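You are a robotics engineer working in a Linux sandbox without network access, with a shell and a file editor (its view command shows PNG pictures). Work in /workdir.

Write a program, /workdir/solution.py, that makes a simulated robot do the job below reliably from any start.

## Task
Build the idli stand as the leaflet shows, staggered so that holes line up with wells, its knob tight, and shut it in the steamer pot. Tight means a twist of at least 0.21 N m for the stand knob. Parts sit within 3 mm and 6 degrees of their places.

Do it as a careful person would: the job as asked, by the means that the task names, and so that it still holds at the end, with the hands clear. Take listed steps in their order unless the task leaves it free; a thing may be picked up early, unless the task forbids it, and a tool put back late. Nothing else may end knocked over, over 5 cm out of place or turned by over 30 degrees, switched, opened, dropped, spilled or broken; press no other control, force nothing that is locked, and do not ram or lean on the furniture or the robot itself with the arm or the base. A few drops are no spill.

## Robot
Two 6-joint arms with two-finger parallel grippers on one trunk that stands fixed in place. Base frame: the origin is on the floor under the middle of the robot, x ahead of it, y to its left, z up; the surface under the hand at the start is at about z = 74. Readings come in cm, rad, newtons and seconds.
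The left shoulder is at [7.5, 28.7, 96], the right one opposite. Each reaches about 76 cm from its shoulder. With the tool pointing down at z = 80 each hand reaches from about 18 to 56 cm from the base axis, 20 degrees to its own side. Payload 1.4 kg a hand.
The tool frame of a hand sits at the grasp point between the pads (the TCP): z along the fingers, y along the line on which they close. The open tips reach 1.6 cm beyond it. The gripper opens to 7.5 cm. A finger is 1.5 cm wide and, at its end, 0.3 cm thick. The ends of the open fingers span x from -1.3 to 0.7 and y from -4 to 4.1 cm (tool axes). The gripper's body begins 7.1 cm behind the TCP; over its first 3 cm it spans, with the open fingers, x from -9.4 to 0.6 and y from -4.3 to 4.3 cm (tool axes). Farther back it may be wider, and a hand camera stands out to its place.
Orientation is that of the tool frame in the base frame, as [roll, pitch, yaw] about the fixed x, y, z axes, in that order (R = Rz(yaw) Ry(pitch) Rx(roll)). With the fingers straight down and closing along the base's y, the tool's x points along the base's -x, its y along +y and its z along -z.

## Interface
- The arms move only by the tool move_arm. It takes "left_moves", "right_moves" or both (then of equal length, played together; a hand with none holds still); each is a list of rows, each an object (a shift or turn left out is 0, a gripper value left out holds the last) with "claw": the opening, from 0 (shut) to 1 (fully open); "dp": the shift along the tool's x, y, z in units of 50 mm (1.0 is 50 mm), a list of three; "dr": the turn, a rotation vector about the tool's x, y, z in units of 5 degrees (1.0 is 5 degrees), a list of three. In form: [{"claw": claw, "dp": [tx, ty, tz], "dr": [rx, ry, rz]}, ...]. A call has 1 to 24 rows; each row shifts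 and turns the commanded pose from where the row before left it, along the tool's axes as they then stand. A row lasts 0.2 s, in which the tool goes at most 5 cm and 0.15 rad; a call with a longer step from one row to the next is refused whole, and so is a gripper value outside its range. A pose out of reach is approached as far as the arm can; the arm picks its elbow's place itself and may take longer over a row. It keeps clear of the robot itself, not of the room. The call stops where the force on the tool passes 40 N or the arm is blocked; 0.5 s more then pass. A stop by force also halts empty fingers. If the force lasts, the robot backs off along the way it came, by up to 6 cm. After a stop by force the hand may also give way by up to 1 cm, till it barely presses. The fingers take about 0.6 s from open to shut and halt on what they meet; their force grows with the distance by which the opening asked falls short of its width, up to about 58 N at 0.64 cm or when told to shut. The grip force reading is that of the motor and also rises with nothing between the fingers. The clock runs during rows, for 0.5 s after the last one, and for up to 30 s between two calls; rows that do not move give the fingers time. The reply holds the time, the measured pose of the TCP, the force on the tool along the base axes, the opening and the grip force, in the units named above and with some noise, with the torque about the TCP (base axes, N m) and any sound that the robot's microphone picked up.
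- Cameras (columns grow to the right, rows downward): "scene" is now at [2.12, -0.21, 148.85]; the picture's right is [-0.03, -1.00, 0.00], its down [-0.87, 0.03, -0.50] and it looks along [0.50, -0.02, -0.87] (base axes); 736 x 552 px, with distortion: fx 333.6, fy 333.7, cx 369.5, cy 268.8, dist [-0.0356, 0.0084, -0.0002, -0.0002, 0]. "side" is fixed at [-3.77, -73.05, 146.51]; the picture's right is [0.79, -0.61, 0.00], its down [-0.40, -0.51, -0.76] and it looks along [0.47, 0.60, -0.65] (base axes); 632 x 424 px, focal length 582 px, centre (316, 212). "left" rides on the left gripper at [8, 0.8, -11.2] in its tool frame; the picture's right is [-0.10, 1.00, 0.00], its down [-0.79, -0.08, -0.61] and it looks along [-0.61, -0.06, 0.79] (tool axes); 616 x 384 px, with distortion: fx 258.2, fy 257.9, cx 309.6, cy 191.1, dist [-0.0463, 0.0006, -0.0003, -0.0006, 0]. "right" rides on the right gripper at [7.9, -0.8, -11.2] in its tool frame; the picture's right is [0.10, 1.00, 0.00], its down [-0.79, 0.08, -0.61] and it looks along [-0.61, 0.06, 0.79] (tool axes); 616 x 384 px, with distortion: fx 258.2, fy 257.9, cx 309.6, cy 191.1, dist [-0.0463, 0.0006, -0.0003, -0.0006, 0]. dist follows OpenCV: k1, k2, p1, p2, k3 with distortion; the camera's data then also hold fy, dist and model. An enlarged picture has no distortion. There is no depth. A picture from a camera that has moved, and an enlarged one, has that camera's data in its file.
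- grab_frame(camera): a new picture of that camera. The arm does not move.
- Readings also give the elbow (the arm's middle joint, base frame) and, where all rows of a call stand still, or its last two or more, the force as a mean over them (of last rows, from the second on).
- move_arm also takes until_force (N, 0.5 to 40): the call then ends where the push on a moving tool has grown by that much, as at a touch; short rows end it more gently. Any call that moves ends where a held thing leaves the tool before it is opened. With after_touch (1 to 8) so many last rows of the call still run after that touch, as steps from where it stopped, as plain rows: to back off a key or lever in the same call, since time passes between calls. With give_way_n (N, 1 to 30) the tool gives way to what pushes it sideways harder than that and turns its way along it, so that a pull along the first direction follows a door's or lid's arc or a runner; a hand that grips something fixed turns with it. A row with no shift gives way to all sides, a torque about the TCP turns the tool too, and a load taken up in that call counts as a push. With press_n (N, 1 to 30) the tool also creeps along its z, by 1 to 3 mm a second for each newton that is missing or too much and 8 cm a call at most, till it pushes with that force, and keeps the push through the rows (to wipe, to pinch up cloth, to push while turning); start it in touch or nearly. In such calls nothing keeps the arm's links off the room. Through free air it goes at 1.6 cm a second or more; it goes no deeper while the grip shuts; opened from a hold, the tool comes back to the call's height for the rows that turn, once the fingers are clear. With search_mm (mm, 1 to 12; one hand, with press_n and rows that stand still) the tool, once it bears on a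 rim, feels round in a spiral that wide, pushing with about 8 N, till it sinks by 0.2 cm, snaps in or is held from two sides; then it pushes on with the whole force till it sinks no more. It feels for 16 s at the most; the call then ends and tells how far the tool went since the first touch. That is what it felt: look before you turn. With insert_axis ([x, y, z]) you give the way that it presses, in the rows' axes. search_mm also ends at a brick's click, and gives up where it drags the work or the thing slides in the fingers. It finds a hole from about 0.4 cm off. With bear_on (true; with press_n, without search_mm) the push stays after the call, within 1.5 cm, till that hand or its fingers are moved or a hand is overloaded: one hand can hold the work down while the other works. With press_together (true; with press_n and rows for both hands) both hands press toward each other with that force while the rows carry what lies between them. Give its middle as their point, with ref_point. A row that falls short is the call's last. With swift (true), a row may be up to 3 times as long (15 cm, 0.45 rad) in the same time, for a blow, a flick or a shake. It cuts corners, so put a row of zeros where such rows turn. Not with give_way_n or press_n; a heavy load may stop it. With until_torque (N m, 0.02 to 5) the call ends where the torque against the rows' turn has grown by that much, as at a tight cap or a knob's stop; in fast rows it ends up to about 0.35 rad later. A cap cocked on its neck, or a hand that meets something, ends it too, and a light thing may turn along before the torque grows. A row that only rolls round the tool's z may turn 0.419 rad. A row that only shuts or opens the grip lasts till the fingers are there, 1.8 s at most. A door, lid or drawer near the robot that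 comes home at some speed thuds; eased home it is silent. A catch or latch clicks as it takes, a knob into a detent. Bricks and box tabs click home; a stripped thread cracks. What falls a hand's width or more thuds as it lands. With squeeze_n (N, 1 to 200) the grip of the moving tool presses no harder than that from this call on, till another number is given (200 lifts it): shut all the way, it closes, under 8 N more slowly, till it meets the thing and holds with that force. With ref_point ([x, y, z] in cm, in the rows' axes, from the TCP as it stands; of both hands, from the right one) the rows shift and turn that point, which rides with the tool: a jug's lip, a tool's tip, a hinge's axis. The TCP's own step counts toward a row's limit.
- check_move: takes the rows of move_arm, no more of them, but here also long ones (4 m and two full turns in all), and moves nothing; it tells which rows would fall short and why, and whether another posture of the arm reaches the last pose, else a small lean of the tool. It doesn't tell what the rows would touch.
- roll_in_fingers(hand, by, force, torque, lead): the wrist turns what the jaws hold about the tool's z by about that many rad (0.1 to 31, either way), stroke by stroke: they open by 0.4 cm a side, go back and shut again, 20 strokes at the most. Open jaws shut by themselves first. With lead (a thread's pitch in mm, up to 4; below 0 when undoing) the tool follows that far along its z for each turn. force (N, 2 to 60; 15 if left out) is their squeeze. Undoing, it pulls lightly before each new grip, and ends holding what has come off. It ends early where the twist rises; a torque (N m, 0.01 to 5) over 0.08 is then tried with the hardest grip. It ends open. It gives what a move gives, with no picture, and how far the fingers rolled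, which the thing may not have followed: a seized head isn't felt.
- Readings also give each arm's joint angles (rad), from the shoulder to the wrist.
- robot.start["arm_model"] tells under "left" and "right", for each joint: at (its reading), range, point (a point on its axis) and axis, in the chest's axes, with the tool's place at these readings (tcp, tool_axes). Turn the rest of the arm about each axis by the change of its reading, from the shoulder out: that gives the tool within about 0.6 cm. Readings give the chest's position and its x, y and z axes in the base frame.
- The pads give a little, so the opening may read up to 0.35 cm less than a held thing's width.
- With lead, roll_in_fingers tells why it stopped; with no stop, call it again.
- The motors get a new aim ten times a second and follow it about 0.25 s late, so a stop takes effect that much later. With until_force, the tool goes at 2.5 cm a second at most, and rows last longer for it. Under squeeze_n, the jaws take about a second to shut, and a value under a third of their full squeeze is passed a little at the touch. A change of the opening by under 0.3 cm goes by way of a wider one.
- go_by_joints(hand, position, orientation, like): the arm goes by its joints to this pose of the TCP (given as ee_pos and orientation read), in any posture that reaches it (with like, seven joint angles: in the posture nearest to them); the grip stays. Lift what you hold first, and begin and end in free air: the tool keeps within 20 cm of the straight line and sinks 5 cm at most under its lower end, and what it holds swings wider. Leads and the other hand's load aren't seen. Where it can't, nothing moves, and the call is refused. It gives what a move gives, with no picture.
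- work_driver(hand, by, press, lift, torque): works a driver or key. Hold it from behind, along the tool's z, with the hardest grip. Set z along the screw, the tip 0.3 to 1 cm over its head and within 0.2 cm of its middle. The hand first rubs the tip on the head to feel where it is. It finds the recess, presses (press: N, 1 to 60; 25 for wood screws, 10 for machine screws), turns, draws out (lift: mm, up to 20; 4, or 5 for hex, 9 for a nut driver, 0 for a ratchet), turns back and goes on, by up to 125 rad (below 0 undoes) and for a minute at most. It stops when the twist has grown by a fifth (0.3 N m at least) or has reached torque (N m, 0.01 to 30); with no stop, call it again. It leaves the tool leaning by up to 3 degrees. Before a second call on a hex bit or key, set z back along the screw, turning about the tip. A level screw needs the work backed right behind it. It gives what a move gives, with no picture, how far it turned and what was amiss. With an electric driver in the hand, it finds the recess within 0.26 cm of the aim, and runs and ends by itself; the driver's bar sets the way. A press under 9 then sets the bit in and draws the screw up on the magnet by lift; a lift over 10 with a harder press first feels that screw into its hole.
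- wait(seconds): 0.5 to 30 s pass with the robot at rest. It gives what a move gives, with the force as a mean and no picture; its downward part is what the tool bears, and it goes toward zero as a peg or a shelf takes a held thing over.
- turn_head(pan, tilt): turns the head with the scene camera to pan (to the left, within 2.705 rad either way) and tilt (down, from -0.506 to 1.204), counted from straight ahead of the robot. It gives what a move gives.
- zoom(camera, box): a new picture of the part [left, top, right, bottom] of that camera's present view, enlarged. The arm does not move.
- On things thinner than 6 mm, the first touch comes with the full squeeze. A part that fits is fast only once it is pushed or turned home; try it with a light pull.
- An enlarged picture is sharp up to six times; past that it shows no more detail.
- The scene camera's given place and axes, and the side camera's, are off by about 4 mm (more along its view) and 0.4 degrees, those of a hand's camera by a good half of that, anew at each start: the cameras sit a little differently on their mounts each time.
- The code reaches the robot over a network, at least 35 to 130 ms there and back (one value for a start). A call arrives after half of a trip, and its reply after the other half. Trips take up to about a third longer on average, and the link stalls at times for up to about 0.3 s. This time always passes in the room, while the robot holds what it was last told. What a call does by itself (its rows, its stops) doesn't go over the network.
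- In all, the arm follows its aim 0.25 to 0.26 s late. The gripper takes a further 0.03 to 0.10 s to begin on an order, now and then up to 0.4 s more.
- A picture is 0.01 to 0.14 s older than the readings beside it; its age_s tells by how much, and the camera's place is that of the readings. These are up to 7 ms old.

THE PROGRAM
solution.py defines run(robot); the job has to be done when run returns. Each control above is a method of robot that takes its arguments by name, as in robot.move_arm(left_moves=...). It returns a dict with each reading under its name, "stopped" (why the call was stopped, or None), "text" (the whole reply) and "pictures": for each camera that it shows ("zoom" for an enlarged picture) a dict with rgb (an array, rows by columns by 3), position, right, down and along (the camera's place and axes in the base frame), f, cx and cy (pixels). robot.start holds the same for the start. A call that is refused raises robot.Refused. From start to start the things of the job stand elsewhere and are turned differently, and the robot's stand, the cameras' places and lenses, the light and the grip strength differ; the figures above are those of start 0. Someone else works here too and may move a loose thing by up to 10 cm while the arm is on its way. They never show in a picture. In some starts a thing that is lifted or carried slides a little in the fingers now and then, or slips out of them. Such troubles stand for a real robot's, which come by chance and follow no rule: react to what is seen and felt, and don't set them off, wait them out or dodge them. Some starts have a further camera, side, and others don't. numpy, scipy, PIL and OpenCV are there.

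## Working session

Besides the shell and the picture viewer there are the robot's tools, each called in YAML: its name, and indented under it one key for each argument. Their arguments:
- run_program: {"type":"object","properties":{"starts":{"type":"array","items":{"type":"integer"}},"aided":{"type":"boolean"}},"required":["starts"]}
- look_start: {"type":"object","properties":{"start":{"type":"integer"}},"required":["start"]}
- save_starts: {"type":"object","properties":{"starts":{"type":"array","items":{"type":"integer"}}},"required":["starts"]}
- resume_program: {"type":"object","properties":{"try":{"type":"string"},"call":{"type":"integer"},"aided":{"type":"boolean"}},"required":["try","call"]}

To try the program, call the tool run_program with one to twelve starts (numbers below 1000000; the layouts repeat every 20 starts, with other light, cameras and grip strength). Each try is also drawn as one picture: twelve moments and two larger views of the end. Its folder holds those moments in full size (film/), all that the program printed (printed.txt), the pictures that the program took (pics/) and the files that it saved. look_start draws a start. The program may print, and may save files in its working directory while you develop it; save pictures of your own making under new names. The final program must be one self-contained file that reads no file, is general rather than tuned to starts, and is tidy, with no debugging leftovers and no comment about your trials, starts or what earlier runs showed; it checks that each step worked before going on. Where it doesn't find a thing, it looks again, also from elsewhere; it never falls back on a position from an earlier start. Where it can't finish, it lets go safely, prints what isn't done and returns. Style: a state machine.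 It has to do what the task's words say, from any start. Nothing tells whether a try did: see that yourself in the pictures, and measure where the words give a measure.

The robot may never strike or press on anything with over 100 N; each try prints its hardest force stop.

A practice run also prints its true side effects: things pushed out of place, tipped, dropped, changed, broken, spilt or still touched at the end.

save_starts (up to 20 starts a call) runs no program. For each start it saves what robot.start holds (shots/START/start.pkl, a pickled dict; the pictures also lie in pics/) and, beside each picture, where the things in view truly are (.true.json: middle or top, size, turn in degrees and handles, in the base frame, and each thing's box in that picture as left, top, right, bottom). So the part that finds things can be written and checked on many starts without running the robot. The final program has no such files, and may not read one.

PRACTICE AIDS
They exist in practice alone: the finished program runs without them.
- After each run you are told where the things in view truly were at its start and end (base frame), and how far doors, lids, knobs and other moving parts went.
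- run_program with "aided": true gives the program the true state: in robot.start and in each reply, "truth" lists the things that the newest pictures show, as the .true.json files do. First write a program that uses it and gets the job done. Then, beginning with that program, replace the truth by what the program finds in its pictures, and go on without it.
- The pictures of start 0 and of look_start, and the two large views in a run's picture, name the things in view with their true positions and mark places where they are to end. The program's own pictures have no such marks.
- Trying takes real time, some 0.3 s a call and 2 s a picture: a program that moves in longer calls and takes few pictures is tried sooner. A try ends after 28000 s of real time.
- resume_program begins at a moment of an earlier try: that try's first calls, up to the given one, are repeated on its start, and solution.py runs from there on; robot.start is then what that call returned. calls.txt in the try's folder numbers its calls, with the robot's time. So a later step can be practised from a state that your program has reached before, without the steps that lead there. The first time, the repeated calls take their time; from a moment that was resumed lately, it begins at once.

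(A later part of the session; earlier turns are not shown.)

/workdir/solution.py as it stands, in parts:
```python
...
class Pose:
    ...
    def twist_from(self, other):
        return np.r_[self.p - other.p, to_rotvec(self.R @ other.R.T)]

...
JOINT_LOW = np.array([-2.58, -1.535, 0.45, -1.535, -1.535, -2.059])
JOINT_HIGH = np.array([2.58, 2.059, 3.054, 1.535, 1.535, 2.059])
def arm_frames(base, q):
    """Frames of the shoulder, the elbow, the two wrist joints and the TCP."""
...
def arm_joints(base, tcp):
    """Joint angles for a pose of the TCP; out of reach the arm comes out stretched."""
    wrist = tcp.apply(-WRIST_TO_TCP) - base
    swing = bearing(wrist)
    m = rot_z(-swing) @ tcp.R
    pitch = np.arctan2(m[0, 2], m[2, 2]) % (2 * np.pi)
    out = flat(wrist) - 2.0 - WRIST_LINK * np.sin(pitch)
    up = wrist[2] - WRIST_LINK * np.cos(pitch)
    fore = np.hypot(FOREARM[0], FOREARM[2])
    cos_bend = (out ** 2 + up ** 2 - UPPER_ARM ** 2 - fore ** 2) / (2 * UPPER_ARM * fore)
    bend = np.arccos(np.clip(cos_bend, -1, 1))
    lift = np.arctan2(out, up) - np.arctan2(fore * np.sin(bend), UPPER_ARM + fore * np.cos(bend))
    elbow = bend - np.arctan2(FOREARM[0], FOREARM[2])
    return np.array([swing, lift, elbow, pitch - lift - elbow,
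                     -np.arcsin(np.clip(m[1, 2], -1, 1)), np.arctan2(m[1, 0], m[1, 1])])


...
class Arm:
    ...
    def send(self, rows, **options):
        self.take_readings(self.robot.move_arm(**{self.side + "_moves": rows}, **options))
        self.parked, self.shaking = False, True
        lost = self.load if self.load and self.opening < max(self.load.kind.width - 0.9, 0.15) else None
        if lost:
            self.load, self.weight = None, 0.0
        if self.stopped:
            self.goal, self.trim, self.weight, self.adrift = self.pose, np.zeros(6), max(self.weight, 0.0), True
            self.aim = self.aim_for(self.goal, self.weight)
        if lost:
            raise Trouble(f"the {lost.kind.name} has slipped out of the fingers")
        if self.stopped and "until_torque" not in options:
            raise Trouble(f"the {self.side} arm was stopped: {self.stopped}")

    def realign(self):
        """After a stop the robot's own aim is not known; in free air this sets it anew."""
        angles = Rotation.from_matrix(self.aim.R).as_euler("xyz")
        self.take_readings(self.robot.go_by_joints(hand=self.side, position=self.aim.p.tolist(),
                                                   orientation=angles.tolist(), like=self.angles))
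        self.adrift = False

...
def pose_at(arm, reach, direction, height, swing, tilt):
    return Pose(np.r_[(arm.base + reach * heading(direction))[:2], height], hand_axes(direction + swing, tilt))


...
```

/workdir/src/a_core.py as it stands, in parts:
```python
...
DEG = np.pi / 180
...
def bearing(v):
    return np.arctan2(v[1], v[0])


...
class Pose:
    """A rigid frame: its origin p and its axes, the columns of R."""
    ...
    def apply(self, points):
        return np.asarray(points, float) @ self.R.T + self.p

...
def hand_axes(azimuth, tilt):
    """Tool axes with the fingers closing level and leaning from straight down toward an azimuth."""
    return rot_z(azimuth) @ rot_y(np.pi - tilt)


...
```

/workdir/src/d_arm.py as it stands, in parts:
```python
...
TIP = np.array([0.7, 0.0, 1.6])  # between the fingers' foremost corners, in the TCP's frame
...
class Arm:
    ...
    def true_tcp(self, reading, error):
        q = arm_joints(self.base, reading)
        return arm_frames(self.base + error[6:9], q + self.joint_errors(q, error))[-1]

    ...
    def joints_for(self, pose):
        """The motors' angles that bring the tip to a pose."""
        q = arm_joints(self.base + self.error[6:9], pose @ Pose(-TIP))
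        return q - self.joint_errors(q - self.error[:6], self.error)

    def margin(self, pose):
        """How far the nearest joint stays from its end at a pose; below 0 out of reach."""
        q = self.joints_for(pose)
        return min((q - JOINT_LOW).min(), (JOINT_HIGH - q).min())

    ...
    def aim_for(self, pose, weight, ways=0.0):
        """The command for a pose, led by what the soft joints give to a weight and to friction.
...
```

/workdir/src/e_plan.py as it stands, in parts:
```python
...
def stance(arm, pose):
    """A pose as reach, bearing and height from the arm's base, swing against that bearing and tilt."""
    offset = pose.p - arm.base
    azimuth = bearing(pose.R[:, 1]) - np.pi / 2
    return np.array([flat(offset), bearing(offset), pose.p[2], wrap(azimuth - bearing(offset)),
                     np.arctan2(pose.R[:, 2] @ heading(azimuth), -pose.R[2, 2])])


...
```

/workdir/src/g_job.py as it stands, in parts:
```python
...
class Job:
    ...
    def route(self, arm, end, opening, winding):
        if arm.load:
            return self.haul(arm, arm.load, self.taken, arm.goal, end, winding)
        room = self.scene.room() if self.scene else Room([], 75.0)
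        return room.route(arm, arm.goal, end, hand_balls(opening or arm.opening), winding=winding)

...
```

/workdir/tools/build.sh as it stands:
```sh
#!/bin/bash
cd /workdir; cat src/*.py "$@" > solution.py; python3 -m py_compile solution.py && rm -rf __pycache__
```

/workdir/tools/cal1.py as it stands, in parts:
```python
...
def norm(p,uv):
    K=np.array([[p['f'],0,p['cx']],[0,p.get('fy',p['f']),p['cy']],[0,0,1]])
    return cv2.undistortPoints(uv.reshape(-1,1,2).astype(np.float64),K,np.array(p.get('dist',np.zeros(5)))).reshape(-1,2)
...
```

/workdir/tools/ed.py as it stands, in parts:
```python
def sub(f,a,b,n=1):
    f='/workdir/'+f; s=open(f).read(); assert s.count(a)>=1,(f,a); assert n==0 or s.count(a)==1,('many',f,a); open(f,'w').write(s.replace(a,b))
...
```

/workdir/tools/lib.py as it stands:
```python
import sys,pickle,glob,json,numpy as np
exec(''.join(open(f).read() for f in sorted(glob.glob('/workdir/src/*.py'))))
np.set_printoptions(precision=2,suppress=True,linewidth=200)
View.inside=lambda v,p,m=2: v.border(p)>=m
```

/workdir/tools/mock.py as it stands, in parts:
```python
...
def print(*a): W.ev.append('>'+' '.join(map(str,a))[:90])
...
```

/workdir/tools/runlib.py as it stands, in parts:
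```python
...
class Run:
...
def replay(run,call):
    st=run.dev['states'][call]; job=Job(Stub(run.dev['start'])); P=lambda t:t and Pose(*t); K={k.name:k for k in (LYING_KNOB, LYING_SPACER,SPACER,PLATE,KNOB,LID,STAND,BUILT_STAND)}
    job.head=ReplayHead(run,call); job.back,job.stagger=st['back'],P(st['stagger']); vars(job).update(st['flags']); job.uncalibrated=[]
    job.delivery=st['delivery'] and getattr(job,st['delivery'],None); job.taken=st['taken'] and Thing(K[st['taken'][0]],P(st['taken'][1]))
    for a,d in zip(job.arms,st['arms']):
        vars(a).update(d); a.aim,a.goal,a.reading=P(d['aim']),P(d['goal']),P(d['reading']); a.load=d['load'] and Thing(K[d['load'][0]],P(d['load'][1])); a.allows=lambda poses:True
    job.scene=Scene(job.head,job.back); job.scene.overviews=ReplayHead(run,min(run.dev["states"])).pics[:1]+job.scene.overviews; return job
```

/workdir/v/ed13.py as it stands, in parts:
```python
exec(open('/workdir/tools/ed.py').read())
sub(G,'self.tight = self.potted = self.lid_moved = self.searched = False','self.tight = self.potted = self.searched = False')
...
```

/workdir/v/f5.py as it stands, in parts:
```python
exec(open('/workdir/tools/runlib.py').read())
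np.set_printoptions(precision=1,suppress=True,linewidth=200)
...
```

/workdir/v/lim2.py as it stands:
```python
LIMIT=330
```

```bash
cd /workdir && for s in 2 9 14 17 18; do echo "=========== $s"; grep -v ' fit' runs/031_start$s/log.txt | sed -n '/TIP OVER/,$p' | grep -E "^==|TIP|  !|scene|lying|knob|UPRIGHT|END" | cut -c1-150 | head -42; done
```

```text
=========== 2
    TIP OVER [ 29.19 -13.82  76.68] yaw 30 lean 38.4
== look call 101 t 106 real 280 cpu 16
    scene tiers 0 top_spacer False covered False plates 4 spacers 4 knob True
       lying knob [ 31.04 -11.53  75.68] yaw -131 lean 3.3
== pick call 127 t 112 real 354 cpu 31
== thread call 132 t 138 real 367 cpu 31
== look call 146 t 154 real 401 cpu 32
    scene tiers 0 top_spacer True covered False plates 4 spacers 3 knob True
== pick call 170 t 159 real 470 cpu 46
== thread call 177 t 187 real 486 cpu 47
== look call 190 t 205 real 523 cpu 48
    scene tiers 1 top_spacer False covered False plates 3 spacers 3 knob True
== pick call 213 t 209 real 594 cpu 62
== thread call 219 t 239 real 612 cpu 62
== look call 233 t 256 real 647 cpu 63
    scene tiers 1 top_spacer True covered False plates 3 spacers 2 knob True
== pick call 255 t 260 real 693 cpu 68
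    lying knob [ 31.04 -11.52  75.68] left [ 48.52 -58.98  75.09 -72.03  50.27] -> set_aside
    sight lying knob [ 30.77 -12.06  75.41] off [-0.27 -0.53 -0.27] 
== set_aside call 261 t 283 real 711 cpu 68
== recover call 261 t 283 real 712 cpu 69 there is no place for the lying knob
== look call 261 t 283 real 712 cpu 69
    scene tiers 1 top_spacer True covered False plates 3 spacers 2 knob False
== set_aside call 285 t 293 real 761 cpu 72
== look call 292 t 313 real 782 cpu 73
    scene tiers 1 top_spacer True covered False plates 3 spacers 2 knob True
       knob [ 28.07 -10.5   74.2 ] yaw 0 lean 0.0
KNOB UPRIGHT [ 28.07 -10.5   74.2 ]
END call 309 t 321 real 811 cpu 75
=========== 9
    TIP OVER [ 47.94 -41.73  76.27] yaw -59 lean 30.2
== look call 92 t 108 real 271 cpu 15
    scene tiers 0 top_spacer False covered False plates 4 spacers 4 knob False
== pick call 111 t 112 real 317 cpu 20
== look call 117 t 126 real 329 cpu 20
    scene tiers 0 top_spacer False covered False plates 4 spacers 4 knob True
       knob [ 50.51 -40.17  74.2 ] yaw -0 lean 0.0
== set_aside call 134 t 130 real 372 cpu 23
== look call 140 t 142 real 385 cpu 23
    scene tiers 0 top_spacer False covered False plates 4 spacers 4 knob True
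       lying knob [ 51.54 -40.53  75.71] yaw -41 lean 4.1
== pick call 157 t 145 real 422 cpu 27
== thread call 164 t 161 real 438 cpu 27
== look call 178 t 177 real 472 cpu 28
    scene tiers 0 top_spacer True covered False plates 4 spacers 3 knob True
       knob [ 50.5  -40.16  74.2 ] yaw -0 lean 0.0
KNOB UPRIGHT [ 50.5  -40.16  74.2 ]
END call 194 t 182 real 506 cpu 31
=========== 14
    TIP OVER [30.27  8.26 76.34] yaw 6 lean 52.1
== look call 90 t 105 real 259 cpu 15
    scene tiers 0 top_spacer False covered False plates 4 spacers 4 knob True
       lying knob [37.2   4.36 75.72] yaw -13 lean 18.0
== pick call 109 t 110 real 307 cpu 21
    lying knob [37.2   4.36 75.72] left [ 40.4  -39.38  75.08  26.84  45.04] -> set_aside
    sight lying knob [37.12  4.25 75.59] off [-0.07 -0.11 -0.13] 
== set_aside call 114 t 126 real 323 cpu 21
== look call 121 t 139 real 341 cpu 21
    scene tiers 0 top_spacer False covered False plates 4 spacers 4 knob True
       knob [29.05 10.14 74.2 ] yaw -0 lean 0.0
KNOB UPRIGHT [29.05 10.14 74.2 ]
END call 139 t 149 real 382 cpu 24
=========== 17
    TIP OVER [ 29.56 -63.69  76.5 ] yaw -99 lean 37.9
== look call 92 t 110 real 273 cpu 16
    scene tiers 0 top_spacer False covered False plates 4 spacers 4 knob False
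== pick call 113 t 113 real 321 cpu 20
== look call 119 t 128 real 333 cpu 20
    scene tiers 0 top_spacer False covered False plates 4 spacers 4 knob False
== set_aside call 138 t 132 real 379 cpu 24
== look call 145 t 148 real 396 cpu 24
    scene tiers 0 top_spacer False covered False plates 4 spacers 4 knob True
       lying knob [ 46.02 -37.71  75.7 ] yaw -59 lean 17.9
== pick call 165 t 151 real 442 cpu 29
== thread call 171 t 168 real 457 cpu 29
== look call 188 t 186 real 497 cpu 30
    scene tiers 0 top_spacer True covered False plates 4 spacers 3 knob False
== search call 208 t 190 real 538 cpu 33
    scene tiers 0 top_spacer True covered False plates 4 spacers 3 knob False
    scene tiers 0 top_spacer True covered False plates 4 spacers 3 knob False
    scene tiers 0 top_spacer True covered False plates 4 spacers 3 knob False
    scene tiers 0 top_spacer True covered False plates 4 spacers 3 knob True
       lying knob [ 28.3  -62.72  75.77] yaw -49 lean 18.1
== pick call 260 t 221 real 631 cpu 40
    lying knob [ 28.3  -62.72  75.77] right [ 39.1  -55.81  75.3    7.02   1.89] -> set_aside
    sight lying knob [ 28.15 -63.14  75.71] off [-0.15 -0.42 -0.06] 
== set_aside call 265 t 231 real 642 cpu 40
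== look call 271 t 242 real 660 cpu 41
    scene tiers 0 top_spacer True covered False plates 4 spacers 3 knob True
       lying knob [ 34.15 -44.16  75.7 ] yaw -29 lean 1.7
== pick call 290 t 245 real 699 cpu 45
    lying knob [ 34.15 -44.16  75.7 ] right [ 31.46 -26.7   75.1   -2.4   41.7 ] -> set_aside
    sight lying knob [ 34.02 -44.7   75.18] off [-0.13 -0.54 -0.52] 
== set_aside call 295 t 259 real 711 cpu 45
== look call 303 t 273 real 736 cpu 46
    scene tiers 0 top_spacer True covered False plates 4 spacers 3 knob True
       knob [ 29.22 -53.25  74.2 ] yaw 0 lean 0.0
KNOB UPRIGHT [ 29.22 -53.25  74.2 ]
END call 321 t 279 real 769 cpu 48
=========== 18
    TIP OVER [ 37.93 -23.81  76.82] yaw 12 lean 37.8
== look call 95 t 108 real 269 cpu 15
    scene tiers 0 top_spacer False covered False plates 4 spacers 4 knob True
       lying knob [ 35.3  -23.28  75.74] yaw 9 lean 16.3
== pick call 118 t 113 real 321 cpu 20
    lying knob [ 35.3  -23.28  75.74] right [30.01 12.94 75.12 -4.14 38.69] -> set_aside
    sight lying knob [ 35.29 -23.35  75.73] off [-0.01 -0.06 -0.  ] 
== set_aside call 123 t 129 real 333 cpu 20
== look call 130 t 144 real 356 cpu 20
    scene tiers 0 top_spacer False covered False plates 4 spacers 4 knob True
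       knob [ 37.06 -31.68  74.2 ] yaw -0 lean 0.0
KNOB UPRIGHT [ 37.06 -31.68  74.2 ]
END call 148 t 151 real 396 cpu 23
```

```bash
cd /workdir && tools/build.sh && cat tools/runlib.py | head -80; cat tools/ed.py; grep -l "blocked" runs/0[12]*/log.txt runs/030*/log.txt; grep -l "out of reach" runs/0[12]*/log.txt runs/030*/log.txt
```

```text
exec(open('/workdir/tools/data.py').read())
import zlib,os
class Run:
    def __init__(s,name):
        s.d=f'/workdir/runs/{name}'; s.dev=pickle.loads(zlib.decompress(open(s.d+'/dev.pkl','rb').read())); s.fits=s.dev['fits']
        calls=[l.split() for l in open(s.d+'/calls.txt')]; pc=[int(c[0]) for c in calls if c[3] in('zoom','grab_frame')]
        files=sorted([f for f in os.listdir(s.d+'/pics') if f.endswith('.png') and not f.startswith('000')],key=lambda f:int(f.split('_')[0]))
        s.n=(len(pc),len(files)); s.files=dict(zip(pc[-len(files):] if s.dev['states'] and 'resumed' in name else pc,files))
    def view(s,f):
        p=s.d+'/pics/'+s.files[f['call']]; j=json.load(open(p[:-3]+'json')); j['rgb']=cv2.imread(p)[...,::-1]
        return View(j,Pose(f['vp'],f['vR']))
    def at(s,call,tag=''): return [f for f in s.fits if f['call']==call and tag in f['tag']]
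def fpose(f): return Pose(f['p'],f['R'])
def gpose(f): return Pose(f['gp'],f['gR'])
def show(run,call,k=1):
    F=run.at(call); v=run.view(F[0]); im=np.ascontiguousarray(np.clip(v.rgb,0,255).astype(np.uint8)); im=cv2.resize(im,None,fx=k,fy=k,interpolation=cv2.INTER_CUBIC); seen=set()
    for f in F:
        if f['tag'] in seen: continue
        seen.add(f['tag'])
        px=v.project(fpose(f).apply(HOLES)) if f['tag']=='holes' else eval(f['tag']).in_picture(v,fpose(f))[1]
        for x,y in px: cv2.circle(im,(int(round((x+.5)*k*8-4)),int(round((y+.5)*k*8-4))),12,(0,255,0) if len(seen)==1 else (255,0,0),-1,cv2.LINE_AA,3)
    return im[::-1,::-1] if v.pose.R[2,1]>0 else im
class ReplayHead:
    """serves the recorded head pictures of the survey that began at a call"""
    def __init__(s,run,call):
        st=run.dev['states'][call]; s.level=Pose(*st['level']); s.pics=[]; c=call+1
        while c in run.files and c<call+30:
            p=run.d+'/pics/'+run.files[c]; j=json.load(open(p[:-3]+'json')); j['rgb']=cv2.imread(p)[...,::-1]; s.pics.append(View(j,s.level@picture_pose(j))); c+=1
        s.lens=View(run.dev['start']['pictures']['scene'],Pose(*st['lens'])); s.k=0; s.asked=0
    def look(s,point=None,radius=None):
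        s.k+=1; s.asked+=1
        if s.k<=4: return s.pics[s.k-1]
        ok=[v for v in s.pics if v.pose.p[2]>140 and v.inside(v.project(point),.8*min(radius*v.scale(point),270))]
        return max(ok,key=lambda v:v.focal[0]) if ok else s.pics[0]
class Stub:
    def __init__(s,start): s.start=start
def replay(run,call):
    st=run.dev['states'][call]; job=Job(Stub(run.dev['start'])); P=lambda t:t and Pose(*t); K={k.name:k for k in (LYING_KNOB, LYING_SPACER,SPACER,PLATE,KNOB,LID,STAND,BUILT_STAND)}
    job.head=ReplayHead(run,call); job.back,job.stagger=st['back'],P(st['stagger']); vars(job).update(st['flags']); job.uncalibrated=[]
    job.delivery=st['delivery'] and getattr(job,st['delivery'],None); job.taken=st['taken'] and Thing(K[st['taken'][0]],P(st['taken'][1]))
    for a,d in zip(job.arms,st['arms']):
        vars(a).update(d); a.aim,a.goal,a.reading=P(d['aim']),P(d['goal']),P(d['reading']); a.load=d['load'] and Thing(K[d['load'][0]],P(d['load'][1])); a.allows=lambda poses:True
    job.scene=Scene(job.head,job.back); job.scene.overviews=ReplayHead(run,min(run.dev["states"])).pics[:1]+job.scene.overviews; return job
def sub(f,a,b,n=1):
    f='/workdir/'+f; s=open(f).read(); assert s.count(a)>=1,(f,a); assert n==0 or s.count(a)==1,('many',f,a); open(f,'w').write(s.replace(a,b))
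def between(f,a,b,new):
    f='/workdir/'+f; s=open(f).read(); i=s.index(a); j=s.index(b,i); open(f,'w').write(s[:i]+new+s[j:])
A,B,C,D,E,F,G=['src/'+n+'.py' for n in 'a_core b_vision c_things d_arm e_plan f_scene g_job'.split()]
runs/019_start43/log.txt
runs/019_start46/log.txt
runs/019_start47/log.txt
runs/022_start63/log.txt
runs/030_start201/log.txt
runs/017_start28/log.txt
runs/017_start35/log.txt
runs/019_start41/log.txt
runs/019_start43/log.txt
runs/025_start121/log.txt
runs/026_start148/log.txt
```

```bash
cd /workdir && cat tools/mock.py; ls runs/031_start5/pics | tail -5; grep -v ' fit' runs/031_start5/log.txt | head -40 | cut -c1-200
```

```text
"""logic test without pictures: perfect arm, perfect vision"""
exec(open('/workdir/tools/lib.py').read())
import time as _t, types
NAMES={'idli stand':STAND,'spacer sleeve':SPACER,'idli plate':PLATE,'stand knob':KNOB,'steamer lid':LID,'steamer pot':POT}
LY=43*DEG
class Refused(Exception): pass
class World:
    def __init__(s,n):
        s.start=pickle.load(open(f'/workdir/shots/{n}/start.pkl','rb')); s.Refused=Refused
        T={}
        for f in glob.glob(f'/workdir/shots/{n}/pics/*.true.json'):
            for t in json.load(open(f))['things']: T[(t['name'],*t['centre'])]=t
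        s.T=list(T.values())
        s.loose=[Thing(NAMES[t['name']],Pose([*t['centre'][:2],t['foot_top_z'][1]-HUB_HEIGHT if t['name']=='idli plate' else min(t['foot_top_z'][0],74.4)],rot_z((t['yaw']+30*(t['name']=='idli plate'))*DEG))) for t in s.T if t['name'] in NAMES]
        g=lambda k:[t for t in s.loose if t.kind is k]
        s.stand,s.pot,s.lid=g(STAND)[0],g(POT)[0],g(LID)[0]; s.lid.pose.p[2]=74
        s.missing=4-len(g(SPACER))
        for i in range(s.missing): s.loose.append(Thing(LYING_SPACER,Pose(s.lid.p+[3,2,.76],rot_z(LY))) if n==13 else Thing(SPACER,Pose(s.lid.p+[3,2,0])))
        s.on=[]; s.held={}; s.time=0; s.screwed=0; s.ev=[]; s.hook=None
        s.cmd={a:Pose(s.start[a+'_ee_pos'],Rotation.from_euler('xyz',s.start[a+'_orientation']).as_matrix()) for a in('left','right')}
        s.w={'left':7.5,'right':7.5}; s.gripknob=False; s.press=False
    def reply(s):
        r=dict(stopped=None,text='')
        for a,c in s.cmd.items():
            r.update({a+'_ee_pos':c.p,a+'_orientation':Rotation.from_matrix(c.R).as_euler('xyz'),a+'_gripper_width':s.w[a],a+'_force':[0,0,0],a+'_wrist_torque':[0,0,0.48 if s.job.arms[a=='right'].weight<-10 else 0.07],a+'_joint angles':[0]*7})
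        return r
    def turn_head(s,**k): pass
    def check_move(s,**k): return dict(text='ok')
    def move_arm(s,left_moves=None,right_moves=None,**k):
        a='left' if left_moves else 'right'; rows=left_moves or right_moves; arm=s.job.arms[a=='right']; s.time+=0.6+0.2*len(rows); assert len(rows)<=24
        for r in rows:
            dp=np.array(r.get('dp',[0,0,0.]))*5; dr=np.array(r.get('dr',[0,0,0.]))*5*DEG; assert np.linalg.norm(dp)<=5 and np.linalg.norm(dr)<=.15
            old=s.cmd[a]; s.cmd[a]=old@Pose(dp,from_rotvec(dr)); q=arm_joints(arm.base,s.cmd[a]); m=min((q-JOINT_LOW).min(),(JOINT_HIGH-q).min())
            if m<-0.01: s.ev.append('JOINT LIMIT %s %s'%(a,np.round(q,2)))
            tip=arm.true_tcp(s.cmd[a],arm.error)@Pose(TIP)
            if s.gripknob:
                d=-wrap(bearing(s.cmd[a].R[:,1])-bearing(old.R[:,1])); s.screwed+=d
                if s.screwed>12*np.pi:
                    for t in s.on: t.pose.R=rot_z(-d)@t.pose.R
            if 'claw' in r:
                s.time+=0.6
                if r['claw']==0 and a not in s.held:
                    c=[t for t in s.loose+s.on if t.kind is not POT and np.linalg.norm(t.pose.apply(t.kind.grip*UP)-tip.p)<1.3]
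                    t=c[0] if c else None; s.w[a]=t.kind.width-0.15 if t else 0
                    if t and t.kind is KNOB and t in s.on:
                        if s.job.tight or s.job.state_name=='pick': t=s.stand
                        else: s.gripknob=True; t=None
                    if t: s.held[a]=[(x,tip.inverse()@x.pose) for x in [t]+(s.on if t is s.stand else [])]
                elif r['claw']>0:
                    s.w[a]=r['claw']*7.5; s.gripknob=False
                    if a in s.held:
                        t=s.held.pop(a)[0][0]; z=t.p[2]
                        if t is s.stand:
                            f=74+0.4*(flat(t.p-s.pot.p)<1)
                            for x in [t]+s.on: x.pose.p[2]+=f-z
                        elif flat(t.p-s.stand.p)<0.4 and t is not s.lid:
                            if t not in s.on:
                                t.pose.p[2]=75.6+sum(x.kind.body[-1][1] for x in s.on); s.loose.remove(t); s.on.append(t)
                        elif t.kind is LYING_SPACER:
                            if abs(t.pose.R[2,0])>.8: t.kind=SPACER; t.pose=Pose([*t.p[:2],74]); s.ev.append('STOOD')
                        elif t.kind is not PLATE: t.pose.p[2]=74+14.7*(flat(t.p-s.pot.p)<1)
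                        else: t.pose.p[2]=75.4
                        t.pose.R=rot_z(t.pose.yaw)
                        s.ev.append('%s%s t%.0f drop%.1f%s'%(a[0],t.kind.name[:5],stance(arm,tip)[4]/DEG,z-t.p[2],'' if t in s.on or flat(t.p-s.pot.p)<1 else ' ASIDE%s'%np.round(t.p[:2])))
                        if s.hook: s.hook(s)
            if a in s.held:
                tp=arm.pose if False else tip
                for x,h in s.held[a]: x.pose=tp@h
        return s.reply()
Arm.most_press=lambda self,pose:24
Arm.aim_for=lambda self,pose,*a: arm_frames(self.base,self.joints_for(pose.nudged(self.trim)))[-1]
def scene_init(self,head,back=None):
    w=W; w.time+=4; self.back=back or 75; self.eye=np.array([2,0,149.]); self.overviews=[None]
    held=[x for h in w.held.values() for x,_ in h]; cp=lambda t:Thing(t.kind,Pose(t.p,t.pose.R)); L=[t for t in w.loose if t not in held]
    self.pot=cp(w.pot); self.lid=cp(w.lid) if w.lid in L else None; self.stand=cp(w.stand) if w.stand in L else None
    on=w.on if self.stand else []
    pl=[t for t in on if t.kind is PLATE]; self.tiers=len(pl); self.top_plate=cp(pl[-1]) if pl else None
    self.top_spacer=bool(on) and on[-1].kind is SPACER; self.top_knob=cp(on[-1]) if on and on[-1].kind is KNOB else None
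    self.plates=[cp(t) for t in L if t.kind is PLATE]; self.spacers=[]; self.knob=None
    self.handles=[Thing(POT_HANDLE,Pose(self.pot.p+9.8*heading(w.pot.pose.yaw+t+sd))) for t in(0,np.pi) for sd in(-.2,.2)]
    rm=self.room()
    for t in L:
        if t.kind.small and not rm.hides(t.p+t.kind.body[0][1]*UP,self.eye) and not(self.lid and flat(t.p-self.lid.p)<9.3):
            if t.kind is not KNOB: self.spacers.append(cp(t))
            else: self.knob=cp(t)
    W.seen=self
Scene.__init__=scene_init; Scene.levelling=lambda s:Pose(np.zeros(3)); Scene.gather=lambda s,*a:None; Scene.find_fallen=lambda s:None
class FC:
    CORNER,CELL=Chart.CORNER,Chart.CELL
    def __init__(s,v): pass
    def bare_table(s,seeds):
        P=s.CORNER+(2*np.moveaxis(np.indices((450,700)),0,-1)+.5)*.1; o=W.pot0-[54.7,-27]
        m=(P[...,0]>23.5+o[0])&(P[...,1]>-62+o[1])&(P[...,1]<48+o[1])
        for t in W.T:
            if 'tray' in t['name']:
                l=(P-t['centre'][:2])@rot_z(t['yaw']*DEG)[:2,:2]; m&=(abs(l)>np.array(t['size'][:2])/2+.5).any(-1)
        for t in W.seen.things:
            for x,y,r,top in t.cylinders():
                for z in np.linspace(74,top,4): k=75/(149-z); m&=flat(P-([2,0]+(np.array([x,y])-[2,0])*k))>r*k+.4
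        return m
Chart=FC
Head.look=lambda s,*a:None; Head.correct=lambda s,b:None
def cal(self):
    arm=self.uncalibrated.pop(0)
    for pose,_ in calibration_views(arm,self.scene): self.travel(arm,pose); W.time+=1
    self.park(arm); return self.calibrate if self.uncalibrated else self.look
Job.calibrate=cal
def sight(self,arm,thing):
    W.time+=.8
    if thing.kind is BUILT_STAND: return thing.pose
    t=min([t for t in W.loose+W.on if t.kind is thing.kind],key=lambda t:np.linalg.norm(t.p-thing.p)); return Pose(t.p,t.pose.R)
Job.sight=sight; Job.track=lambda s,a,v:True; Job.confirm=lambda s,*a:None; Job.find_rod=lambda s,a:W.stand.p+ROD_TOP*UP
def named(n):
    f=getattr(Job,n)
    def g(self): self.state_name=n; return f(self)
    g.__name__=n; setattr(Job,n,g)
for _n in('pick','reach_knob'): named(_n)
_init=Job.__init__
def init(s,r): _init(s,r); r.job=s
Job.__init__=init
_print=print
def print(*a): W.ev.append('>'+' '.join(map(str,a))[:90])
def trial(n,hook=None,tag=''):
    global W
    W=World(n); W.hook=hook; W.pot0=W.pot.p[:2].copy(); t0=_t.process_time(); run(W)
    _print(n,tag,'sim %.0f cpu %.0f'%(W.time,_t.process_time()-t0),'stroke',W.job.stroke and (W.job.stroke.arm.side[0],round(W.job.stroke.angle/DEG),round(W.job.stroke.tilt/DEG)),' | '.join(W.ev[:40]),flush=True)
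if __name__=='__main__':
    for n in sys.argv[1:]: trial(int(n))
099_zoom.png
100_zoom.json
100_zoom.png
106_zoom.json
106_zoom.png
== begin call 0 t 0 real 0 cpu 1
    scene tiers 0 top_spacer False covered False plates 4 spacers 4 knob True
       stand [56.78  1.46 73.53] yaw -0 lean 0.6
       pot [ 54.19 -27.43  73.72] yaw 0 lean 0.5
       lid [ 37.75 -40.95  73.74] yaw 0 lean 0.5
       knob [49.63 -8.1  74.2 ] yaw -0 lean 0.0
       spacer [45.14 -5.93 74.2 ] yaw 0 lean 0.0
       spacer [36.52 -0.39 74.2 ] yaw 0 lean 0.0
       spacer [25.58 -0.48 74.2 ] yaw -0 lean 0.0
       spacer [30.47 -3.86 74.19] yaw 0 lean 0.0
       plate [35.94 18.01 75.03] yaw -34 lean 0.3
       plate [53.99 18.39 74.99] yaw -49 lean 0.5
       plate [35.53 36.11 75.  ] yaw -59 lean 0.4
       plate [53.63 36.52 74.88] yaw 21 lean 0.4
    scene tiers 0 top_spacer False covered False plates 4 spacers 4 knob True
== calibrate call 37 t 8 real 93 cpu 6
    cal left [0.07] 
    cal left [1.52 1.47] 
    cal left [3.2  0.99 0.9 ] 
    cal left [4.26 1.3  1.77 0.88] 
    cal left [4.37 1.07 2.01 0.95 0.62] 
    cal left [3.99 1.3  2.1  1.2  1.87 1.09] [-0.31 -0.24 -0.01 -3.54 -0.05 -3.26 -1.19  0.15 -0.17  0.38  0.01 -0.2   0.03 -0.54 -0.01  0.17 -0.08  0.21  0.29]
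    cal left [4.23 0.88 1.97 1.18 1.5  1.74 1.41] [-0.38 -0.22 -0.15 -3.42 -0.05 -3.35 -1.23  0.27 -0.16  0.43 -0.07 -0.11 -0.07 -0.45  0.    0.12 -0.12  0.26  0.35]
    cal left [4.23 0.88 1.97 1.18 1.5  1.74 1.41] [-0.38 -0.22 -0.15 -3.42 -0.05 -3.35 -1.23  0.27 -0.16  0.43 -0.07 -0.11 -0.07 -0.45  0.    0.12 -0.12  0.26  0.35]
== calibrate call 53 t 46 real 149 cpu 9
    cal right [0.05] 
    cal right [0.91 0.95] 
    cal right [0.61 1.44 0.63] 
    cal right [0.82 1.23 1.   0.82] 
    cal right [1.17 1.22 1.18 0.94 1.5 ] 
    cal right [1.44 1.39 1.36 1.21 1.47 1.87] [ 0.02 -0.85 -0.42 -0.38  1.69 -2.76 -0.27  0.55 -0.26 -0.31 -0.07  0.24  0.08 -0.31  0.    0.25  0.26  0.43 -0.18]
    cal right [1.43 1.63 1.35 1.06 1.1  2.01 2.12] [-0.01 -0.77 -0.51 -0.37  1.71 -2.79 -0.38  0.51 -0.26 -0.34 -0.11  0.27  0.08 -0.31  0.01  0.31  0.22  0.44 -0.14]
    cal right [1.43 1.63 1.35 1.06 1.1  2.01 2.12] [-0.01 -0.77 -0.51 -0.37  1.71 -2.79 -0.38  0.51 -0.26 -0.34 -0.11  0.27  0.08 -0.31  0.01  0.31  0.22  0.44 -0.14]
== look call 70 t 80 real 205 cpu 12
    state at call 70
    scene tiers 0 top_spacer False covered False plates 4 spacers 4 knob True
== pick call 89 t 80 real 245 cpu 15
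    knob [50.24 -7.89 74.2 ] right [49.39 26.57 75.9  -0.   40.01] -> tip_over
    settle 91 [50.1  -8.11 78.75] lag [ 0.08  0.18  0.15 -0.18 -0.57  0.04] F [-3.1 -0.6  1. ] T [-0.01 -0.04 -0.03] trim [ 0.09 -0.25 -0.2 ]
    sight knob [50.47 -7.96 73.8 ] off [ 0.22 -0.07 -0.41] 
```

```bash
cd /workdir && cat > v/r5.py <<'EOF'
exec(open('/workdir/tools/runlib.py').read())
r=Run('031_start5'); job=replay(r,70); arm=job.arms[1]
az=bearing(np.array([43.09,4.09,0])-arm.base)
for tilt in (85,):
    arm.goal=Pose([43.09,4.09,80.37],hand_axes(az,tilt*DEG))
    print('margin',arm.margin(arm.goal),np.round(arm.joints_for(arm.goal),2))
    end=Pose([20,-52,100],hand_axes(-50*DEG,20*DEG))
    for w in (False,True):
        p=job.route(arm,end,None,w)
        print(w,p and len(p))
        for k,x in enumerate(p or []): print(k,np.round(x.p,1),np.round(stance(arm,x)*[1,1/DEG,1,1/DEG,1/DEG]),np.round(arm.margin(x),2),np.round(arm.joints_for(x),2), np.round(np.linalg.norm(arm.true_tcp(arm.aim_for(x,0),arm.error).apply(TIP)-x.p),1))
        if p: break
EOF
python3 v/r5.py; for r in 025_start121 026_start148; do grep -B3 -A8 "out of reach" runs/$r/log.txt | grep -v ' fit' | cut -c1-220 | head -30; done
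```

```text
margin -0.06899359091331059 [ 0.72  0.88  2.4  -1.6  -0.05  0.05]
False 26
0 [43.1  4.1 81.2] [50. 43. 81.  0. 85.] -0.04 [ 0.72  0.84  2.41 -1.58 -0.05  0.05] 0.0
1 [43.1  4.1 82.5] [50. 43. 83.  0. 85.] 0.0 [ 0.72  0.78  2.42 -1.53 -0.05  0.05] 0.0
2 [43.1  4.1 84.8] [50. 43. 85.  0. 85.] 0.09 [ 0.72  0.67  2.44 -1.45 -0.05  0.05] 0.0
3 [43.1  4.1 88.8] [50. 43. 89.  0. 85.] 0.25 [ 0.72  0.5   2.46 -1.29 -0.05  0.05] 0.0
4 [43.1  4.1 92.8] [50. 43. 93.  0. 85.] 0.43 [ 0.72  0.34  2.44 -1.11 -0.05  0.05] 0.0
5 [43.1  4.1 96.8] [50. 43. 97.  0. 85.] 0.61 [ 0.72  0.2   2.39 -0.92 -0.05  0.05] 0.0
6 [ 43.4   3.4 100. ] [ 50.  42. 100.   0.  84.] 0.72 [ 0.71  0.1   2.33 -0.75 -0.05  0.05] 0.0
7 [ 45.1  -0.3 100. ] [ 49.  37. 100.   0.  82.] 0.72 [ 0.63  0.05  2.33 -0.65 -0.06  0.04] 0.0
8 [ 46.4  -4.  100. ] [ 48.  33. 100.   1.  79.] 0.73 [ 0.54 -0.    2.32 -0.54 -0.07  0.04] 0.0
9 [ 47.3  -7.9 100. ] [ 47.  28. 100.   1.  76.] 0.74 [ 0.46 -0.05  2.31 -0.43 -0.08  0.04] 0.0
10 [ 48.  -11.9 100. ] [ 46.  23. 100.   1.  73.] 0.76 [ 0.37 -0.08  2.29 -0.32 -0.09  0.03] 0.0
11 [ 48.2 -15.9 100. ] [ 45.  19. 100.   2.  69.] 0.79 [ 0.29 -0.12  2.27 -0.21 -0.09  0.02] 0.0
12 [ 48.1 -19.9 100. ] [ 43.  14. 100.   2.  66.] 0.81 [ 0.2  -0.15  2.24 -0.09 -0.1   0.02] 0.0
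13 [ 47.6 -23.8 100. ] [ 42.   8. 100.   3.  63.] 0.84 [ 0.11 -0.17  2.21  0.02 -0.11  0.01] 0.0
14 [ 46.8 -27.7 100. ] [ 41.   3. 100.   3.  59.] 0.88 [ 0.01 -0.19  2.18  0.13 -0.11  0.  ] 0.0
15 [ 45.5 -31.5 100. ] [ 39.  -2. 100.   3.  56.] 0.91 [-0.08 -0.2   2.14  0.24 -0.11 -0.01] 0.0
16 [ 43.8 -35.1 100. ] [ 38.  -8. 100.   4.  52.] 0.95 [-0.18 -0.21  2.1   0.35 -0.12 -0.02] 0.0
17 [ 41.8 -38.6 100. ] [ 37. -13. 100.   4.  49.] 0.99 [-0.28 -0.21  2.06  0.46 -0.12 -0.03] 0.0
18 [ 39.3 -41.7 100. ] [ 35. -19. 100.   5.  45.] 0.97 [-0.38 -0.21  2.02  0.57 -0.12 -0.04] 0.0
19 [ 36.5 -44.6 100. ] [ 34. -26. 100.   5.  41.] 0.86 [-0.48 -0.21  1.98  0.67 -0.11 -0.05] 0.0
20 [ 33.4 -47.1 100. ] [ 32. -32. 100.   6.  37.] 0.75 [-0.59 -0.2   1.94  0.78 -0.11 -0.06] 0.0
21 [ 30.  -49.1 100. ] [ 31. -39. 100.   6.  32.] 0.65 [-0.7  -0.19  1.9   0.88 -0.1  -0.07] 0.0
22 [ 26.3 -50.7 100. ] [ 29. -46. 100.   7.  28.] 0.55 [-0.82 -0.17  1.86  0.99 -0.09 -0.07] 0.0
23 [ 23.  -51.6 100. ] [ 27. -52. 100.   7.  24.] 0.46 [-0.92 -0.16  1.83  1.07 -0.09 -0.08] 0.0
24 [ 21.  -51.9 100. ] [ 27. -56. 100.   7.  21.] 0.41 [-0.98 -0.15  1.82  1.12 -0.08 -0.08] 0.0
25 [ 20. -52. 100.] [ 26. -58. 100.   8.  20.] 0.39 [-1.01 -0.15  1.81  1.15 -0.08 -0.08] 0.0
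    sight knob [ 21.29 -31.2   74.75] off [-0.15 -0.48  0.56] 
    slide 448 [ 21.33 -31.25  77.43] lag [-0.04  0.04  0.02 -0.13  0.21 -0.11] F [ 1.7 -7.1 -1.2] T [ 0.11  0.04 -0.08]
    slide 449 [ 21.46 -31.21  76.41] lag [-0.18 -0.01  0.04  0.04  0.05 -0.23] F [-0.2  0.4  2.6] T [ 0.09 -0.01 -0.01]
  ! 450 move_arm None ["left hand out of reach, approached as far as the arm can: row 1 (row 1: the arm would meet the robot's body; short by 0.5 cm and 0.0 rad)"]
== recover call 450 t 453 real 1096 cpu 44 the left arm was stopped: out of reach
    bear 0.0 450 [ 21.38 -31.23  76.46] lag [0. 0. 0. 0. 0. 0.] F [0.7 0.4 1.4] T [ 0.02 -0.01 -0.01]
    release 451 opening 5.96 [ 21.45 -31.19  76.44] lag [-0.06 -0.04  0.02 -0.12 -0.19  0.1 ] F [-0.9  2.   0.9] T [-0.05  0.01  0.05]
    slide 452 [ 21.34 -30.9   78.65] lag [ 0.04 -0.33  0.81 -0.81 -0.25  0.01] F [-0.4  1.9 -3.5] T [-0.09 -0.07 -0.05]
== look call 452 t 455 real 1100 cpu 44
    state at call 455
    scene tiers 4 top_spacer False covered False plates 0 spacers 0 knob True
       plate [ 45.16 -13.8   87.46] yaw -10 lean 0.0
  ! 467 check_move None ["left hand would fall short: row 18, 19 (row 18: the arm would meet the robot's body; short by 1.3 cm and 0.0 rad; no clear posture reaches the last pose from here; it does with the tool turned b
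    sight spacer [19.81 -8.6  74.42] off [-0.32 -0.12  0.22] 
    slide 345 [20.02 -8.6  76.5 ] lag [-0.22 -0.01  0.02  0.12  0.31  0.08] F [0.4 0.5 1.6] T [ 0.07 -0.01 -0.02]
  ! 346 move_arm None ["left hand out of reach, approached as far as the arm can: row 1 (row 1: the arm would meet the robot's body; short by 0.5 cm and 0.0 rad)"]
== recover call 346 t 377 real 861 cpu 40 the left arm was stopped: out of reach
    bear 0.0 346 [19.87 -8.49 75.97] lag [0. 0. 0. 0. 0. 0.] F [-1.5  3.3  1.4] T [ 0.03 -0.1  -0.04]
    release 347 opening 4.58 [19.82 -8.49 75.89] lag [ 0.05  0.    0.08  0.03 -0.16 -0.1 ] F [ 0.1  1.  -0.1] T [-0.03 -0.05  0.01]
    slide 348 [19.78 -8.43 78.37] lag [ 0.09 -0.06  0.16 -0.29 -0.34  0.22] F [-0.3  0.6 -2.1] T [-0.09 -0.03  0.  ]
== look call 348 t 379 real 863 cpu 40
    state at call 351
    scene tiers 3 top_spacer False covered False plates 1 spacers 1 knob True
       plate [39.22 -7.12 84.15] yaw -43 lean 0.1
  ! 362 check_move None ["right hand would fall short: row 15 (row 15: the arm would meet the robot's body; short by 0.3 cm and 0.0 rad; no clear posture reaches the last pose from here; it does with the tool turned by [
```

```bash
cd /workdir && cp -r src v/src_031 && cat > v/e32.py <<'EOF'
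exec(open('/workdir/tools/ed.py').read())
sub(A,'"""Joint angles for a pose of the TCP; out of reach the arm comes out stretched."""','"""Joint angles for a pose of the TCP; out of reach the elbow stays a little bent, so that it can\'t flip."""')
sub(A,'bend = np.arccos(np.clip(cos_bend, -1, 1))','bend = np.arccos(np.clip(cos_bend, -1, 0.99))')
sub(D,'''            self.goal, self.trim, self.weight, self.adrift = self.pose, np.zeros(6), max(self.weight, 0.0), True
            self.aim = self.aim_for(self.goal, self.weight)
''','''            self.trim, self.weight, self.adrift = np.zeros(6), max(self.weight, 0.0), True
            self.aim, self.goal = self.aim_for(self.pose, self.weight), self.eased_pose()
''')
sub(D,'''    def realign(self):''','''    def eased_pose(self):
        """The tip's pose, turned as far as it takes to bring the wrist's joints off their ends."""
        q = arm_joints(self.base, self.reading)
        q[3:] = np.clip(q, JOINT_LOW + 0.06, JOINT_HIGH - 0.06)[3:]
        return Pose(self.pose.p, arm_frames(self.base, q)[-1].R @ self.reading.R.T @ self.pose.R)

    def realign(self):''')
EOF
python3 v/e32.py && tools/build.sh && awk 'length>120' solution.py; cat > v/r6.py <<'EOF'
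exec(open('/workdir/tools/runlib.py').read())
r=Run('031_start5'); job=replay(r,70); arm=job.arms[1]
rng=np.random.default_rng(0); worst=[]
for k in range(3000):
    pose=pose_at(arm,rng.uniform(22,58),rng.uniform(-1,1),rng.uniform(75,105),rng.uniform(-2.3,2.3),rng.uniform(-.7,1.4))
    q=arm.joints_for(pose); m=np.minimum(q-JOINT_LOW,JOINT_HIGH-q)
    if m[:3].min()>0.05 and -0.04<m[3:].min()<0.02:
        arm.reading=arm_frames(arm.base,q)[-1]; e=arm.eased_pose(); worst.append((m[3:].min(),arm.margin(e),np.linalg.norm(e.twist_from(arm.pose)[3:]),m.argmin()))
    elif m.min()>0.07:
        arm.reading=arm_frames(arm.base,q)[-1]; assert np.abs(arm.eased_pose().twist_from(arm.pose)).max()<1e-6
w=np.array(worst); print(len(w),np.percentile(w[:,1],[0,5,25,50,100]).round(3),w[:,2].max()); print(w[np.argsort(w[:,1])[:8]].round(3))
EOF
python3 v/r6.py
```

```text
101 [0.04 0.05 0.06 0.07 0.19] 0.09961310029430726
[[-0.03  0.04  0.09  5.  ]
 [-0.04  0.04  0.1   3.  ]
 [-0.01  0.04  0.07  3.  ]
 [-0.01  0.05  0.03  3.  ]
 [-0.04  0.05  0.1   3.  ]
 [ 0.    0.05  0.06  3.  ]
 [-0.03  0.05  0.09  3.  ]
 [-0.02  0.05  0.08  3.  ]]
```

```bash
cd /workdir && (python3 tools/mock.py 0 1 2 3 4 5 6 7 8 9 > v/m_a.txt 2>&1 &) ; python3 tools/mock.py 10 11 12 13 14 15 16 17 18 19 > v/m_b.txt 2>&1; sleep 15; cat v/m_a.txt v/m_b.txt | sed -E 's/^([0-9]+ +sim [0-9]+ cpu [0-9]+ stroke [^)]*\)).*(>.*)$/\1 \2/' | cut -c1-160; grep -c "JOINT LIMIT" v/m_a.txt v/m_b.txt; grep -c "Looking again" v/m_a.txt v/m_b.txt
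```

```text
0  sim 726 cpu 13 stroke ('r', 180, 6) >The stand is built, its knob is tight and it is shut in the pot.
1  sim 738 cpu 19 stroke ('r', 180, 6) >The stand is built, its knob is tight and it is shut in the pot.
2  sim 697 cpu 14 stroke ('r', 180, 16) >The stand is built, its knob is tight and it is shut in the pot.
3  sim 757 cpu 13 stroke ('l', 180, 16) >The stand is built, its knob is tight and it is shut in the pot.
4  sim 735 cpu 14 stroke ('r', 160, 16) >The stand is built, its knob is tight and it is shut in the pot.
5  sim 729 cpu 14 stroke ('l', 180, 6) >The stand is built, its knob is tight and it is shut in the pot.
6  sim 723 cpu 13 stroke ('r', 180, 16) >The stand is built, its knob is tight and it is shut in the pot.
7  sim 739 cpu 14 stroke ('r', 180, 6) >The stand is built, its knob is tight and it is shut in the pot.
8  sim 711 cpu 14 stroke ('r', 180, 6) >The stand is built, its knob is tight and it is shut in the pot.
9  sim 729 cpu 15 stroke ('r', 180, 16) >The stand is built, its knob is tight and it is shut in the pot.
10  sim 762 cpu 16 stroke ('r', 180, 6) >The stand is built, its knob is tight and it is shut in the pot.
11  sim 707 cpu 15 stroke ('r', 160, 16) >The stand is built, its knob is tight and it is shut in the pot.
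12  sim 728 cpu 16 stroke ('l', 180, 6) >The stand is built, its knob is tight and it is shut in the pot.
13  sim 774 cpu 19 stroke ('r', 160, 25) >The stand is built, its knob is tight and it is shut in the pot.
14  sim 725 cpu 15 stroke ('l', 180, 6) >The stand is built, its knob is tight and it is shut in the pot.
15  sim 715 cpu 20 stroke ('r', 180, 6) >The stand is built, its knob is tight and it is shut in the pot.
16  sim 770 cpu 15 stroke ('l', 180, 6) >The stand is built, its knob is tight and it is shut in the pot.
17  sim 698 cpu 11 stroke ('r', 160, 16) >The stand is built, its knob is tight and it is shut in the pot.
18  sim 704 cpu 12 stroke ('r', 160, 16) >The stand is built, its knob is tight and it is shut in the pot.
19  sim 737 cpu 14 stroke ('r', 160, 16) >The stand is built, its knob is tight and it is shut in the pot.
v/m_a.txt:0
v/m_b.txt:0
v/m_a.txt:0
v/m_b.txt:0
```

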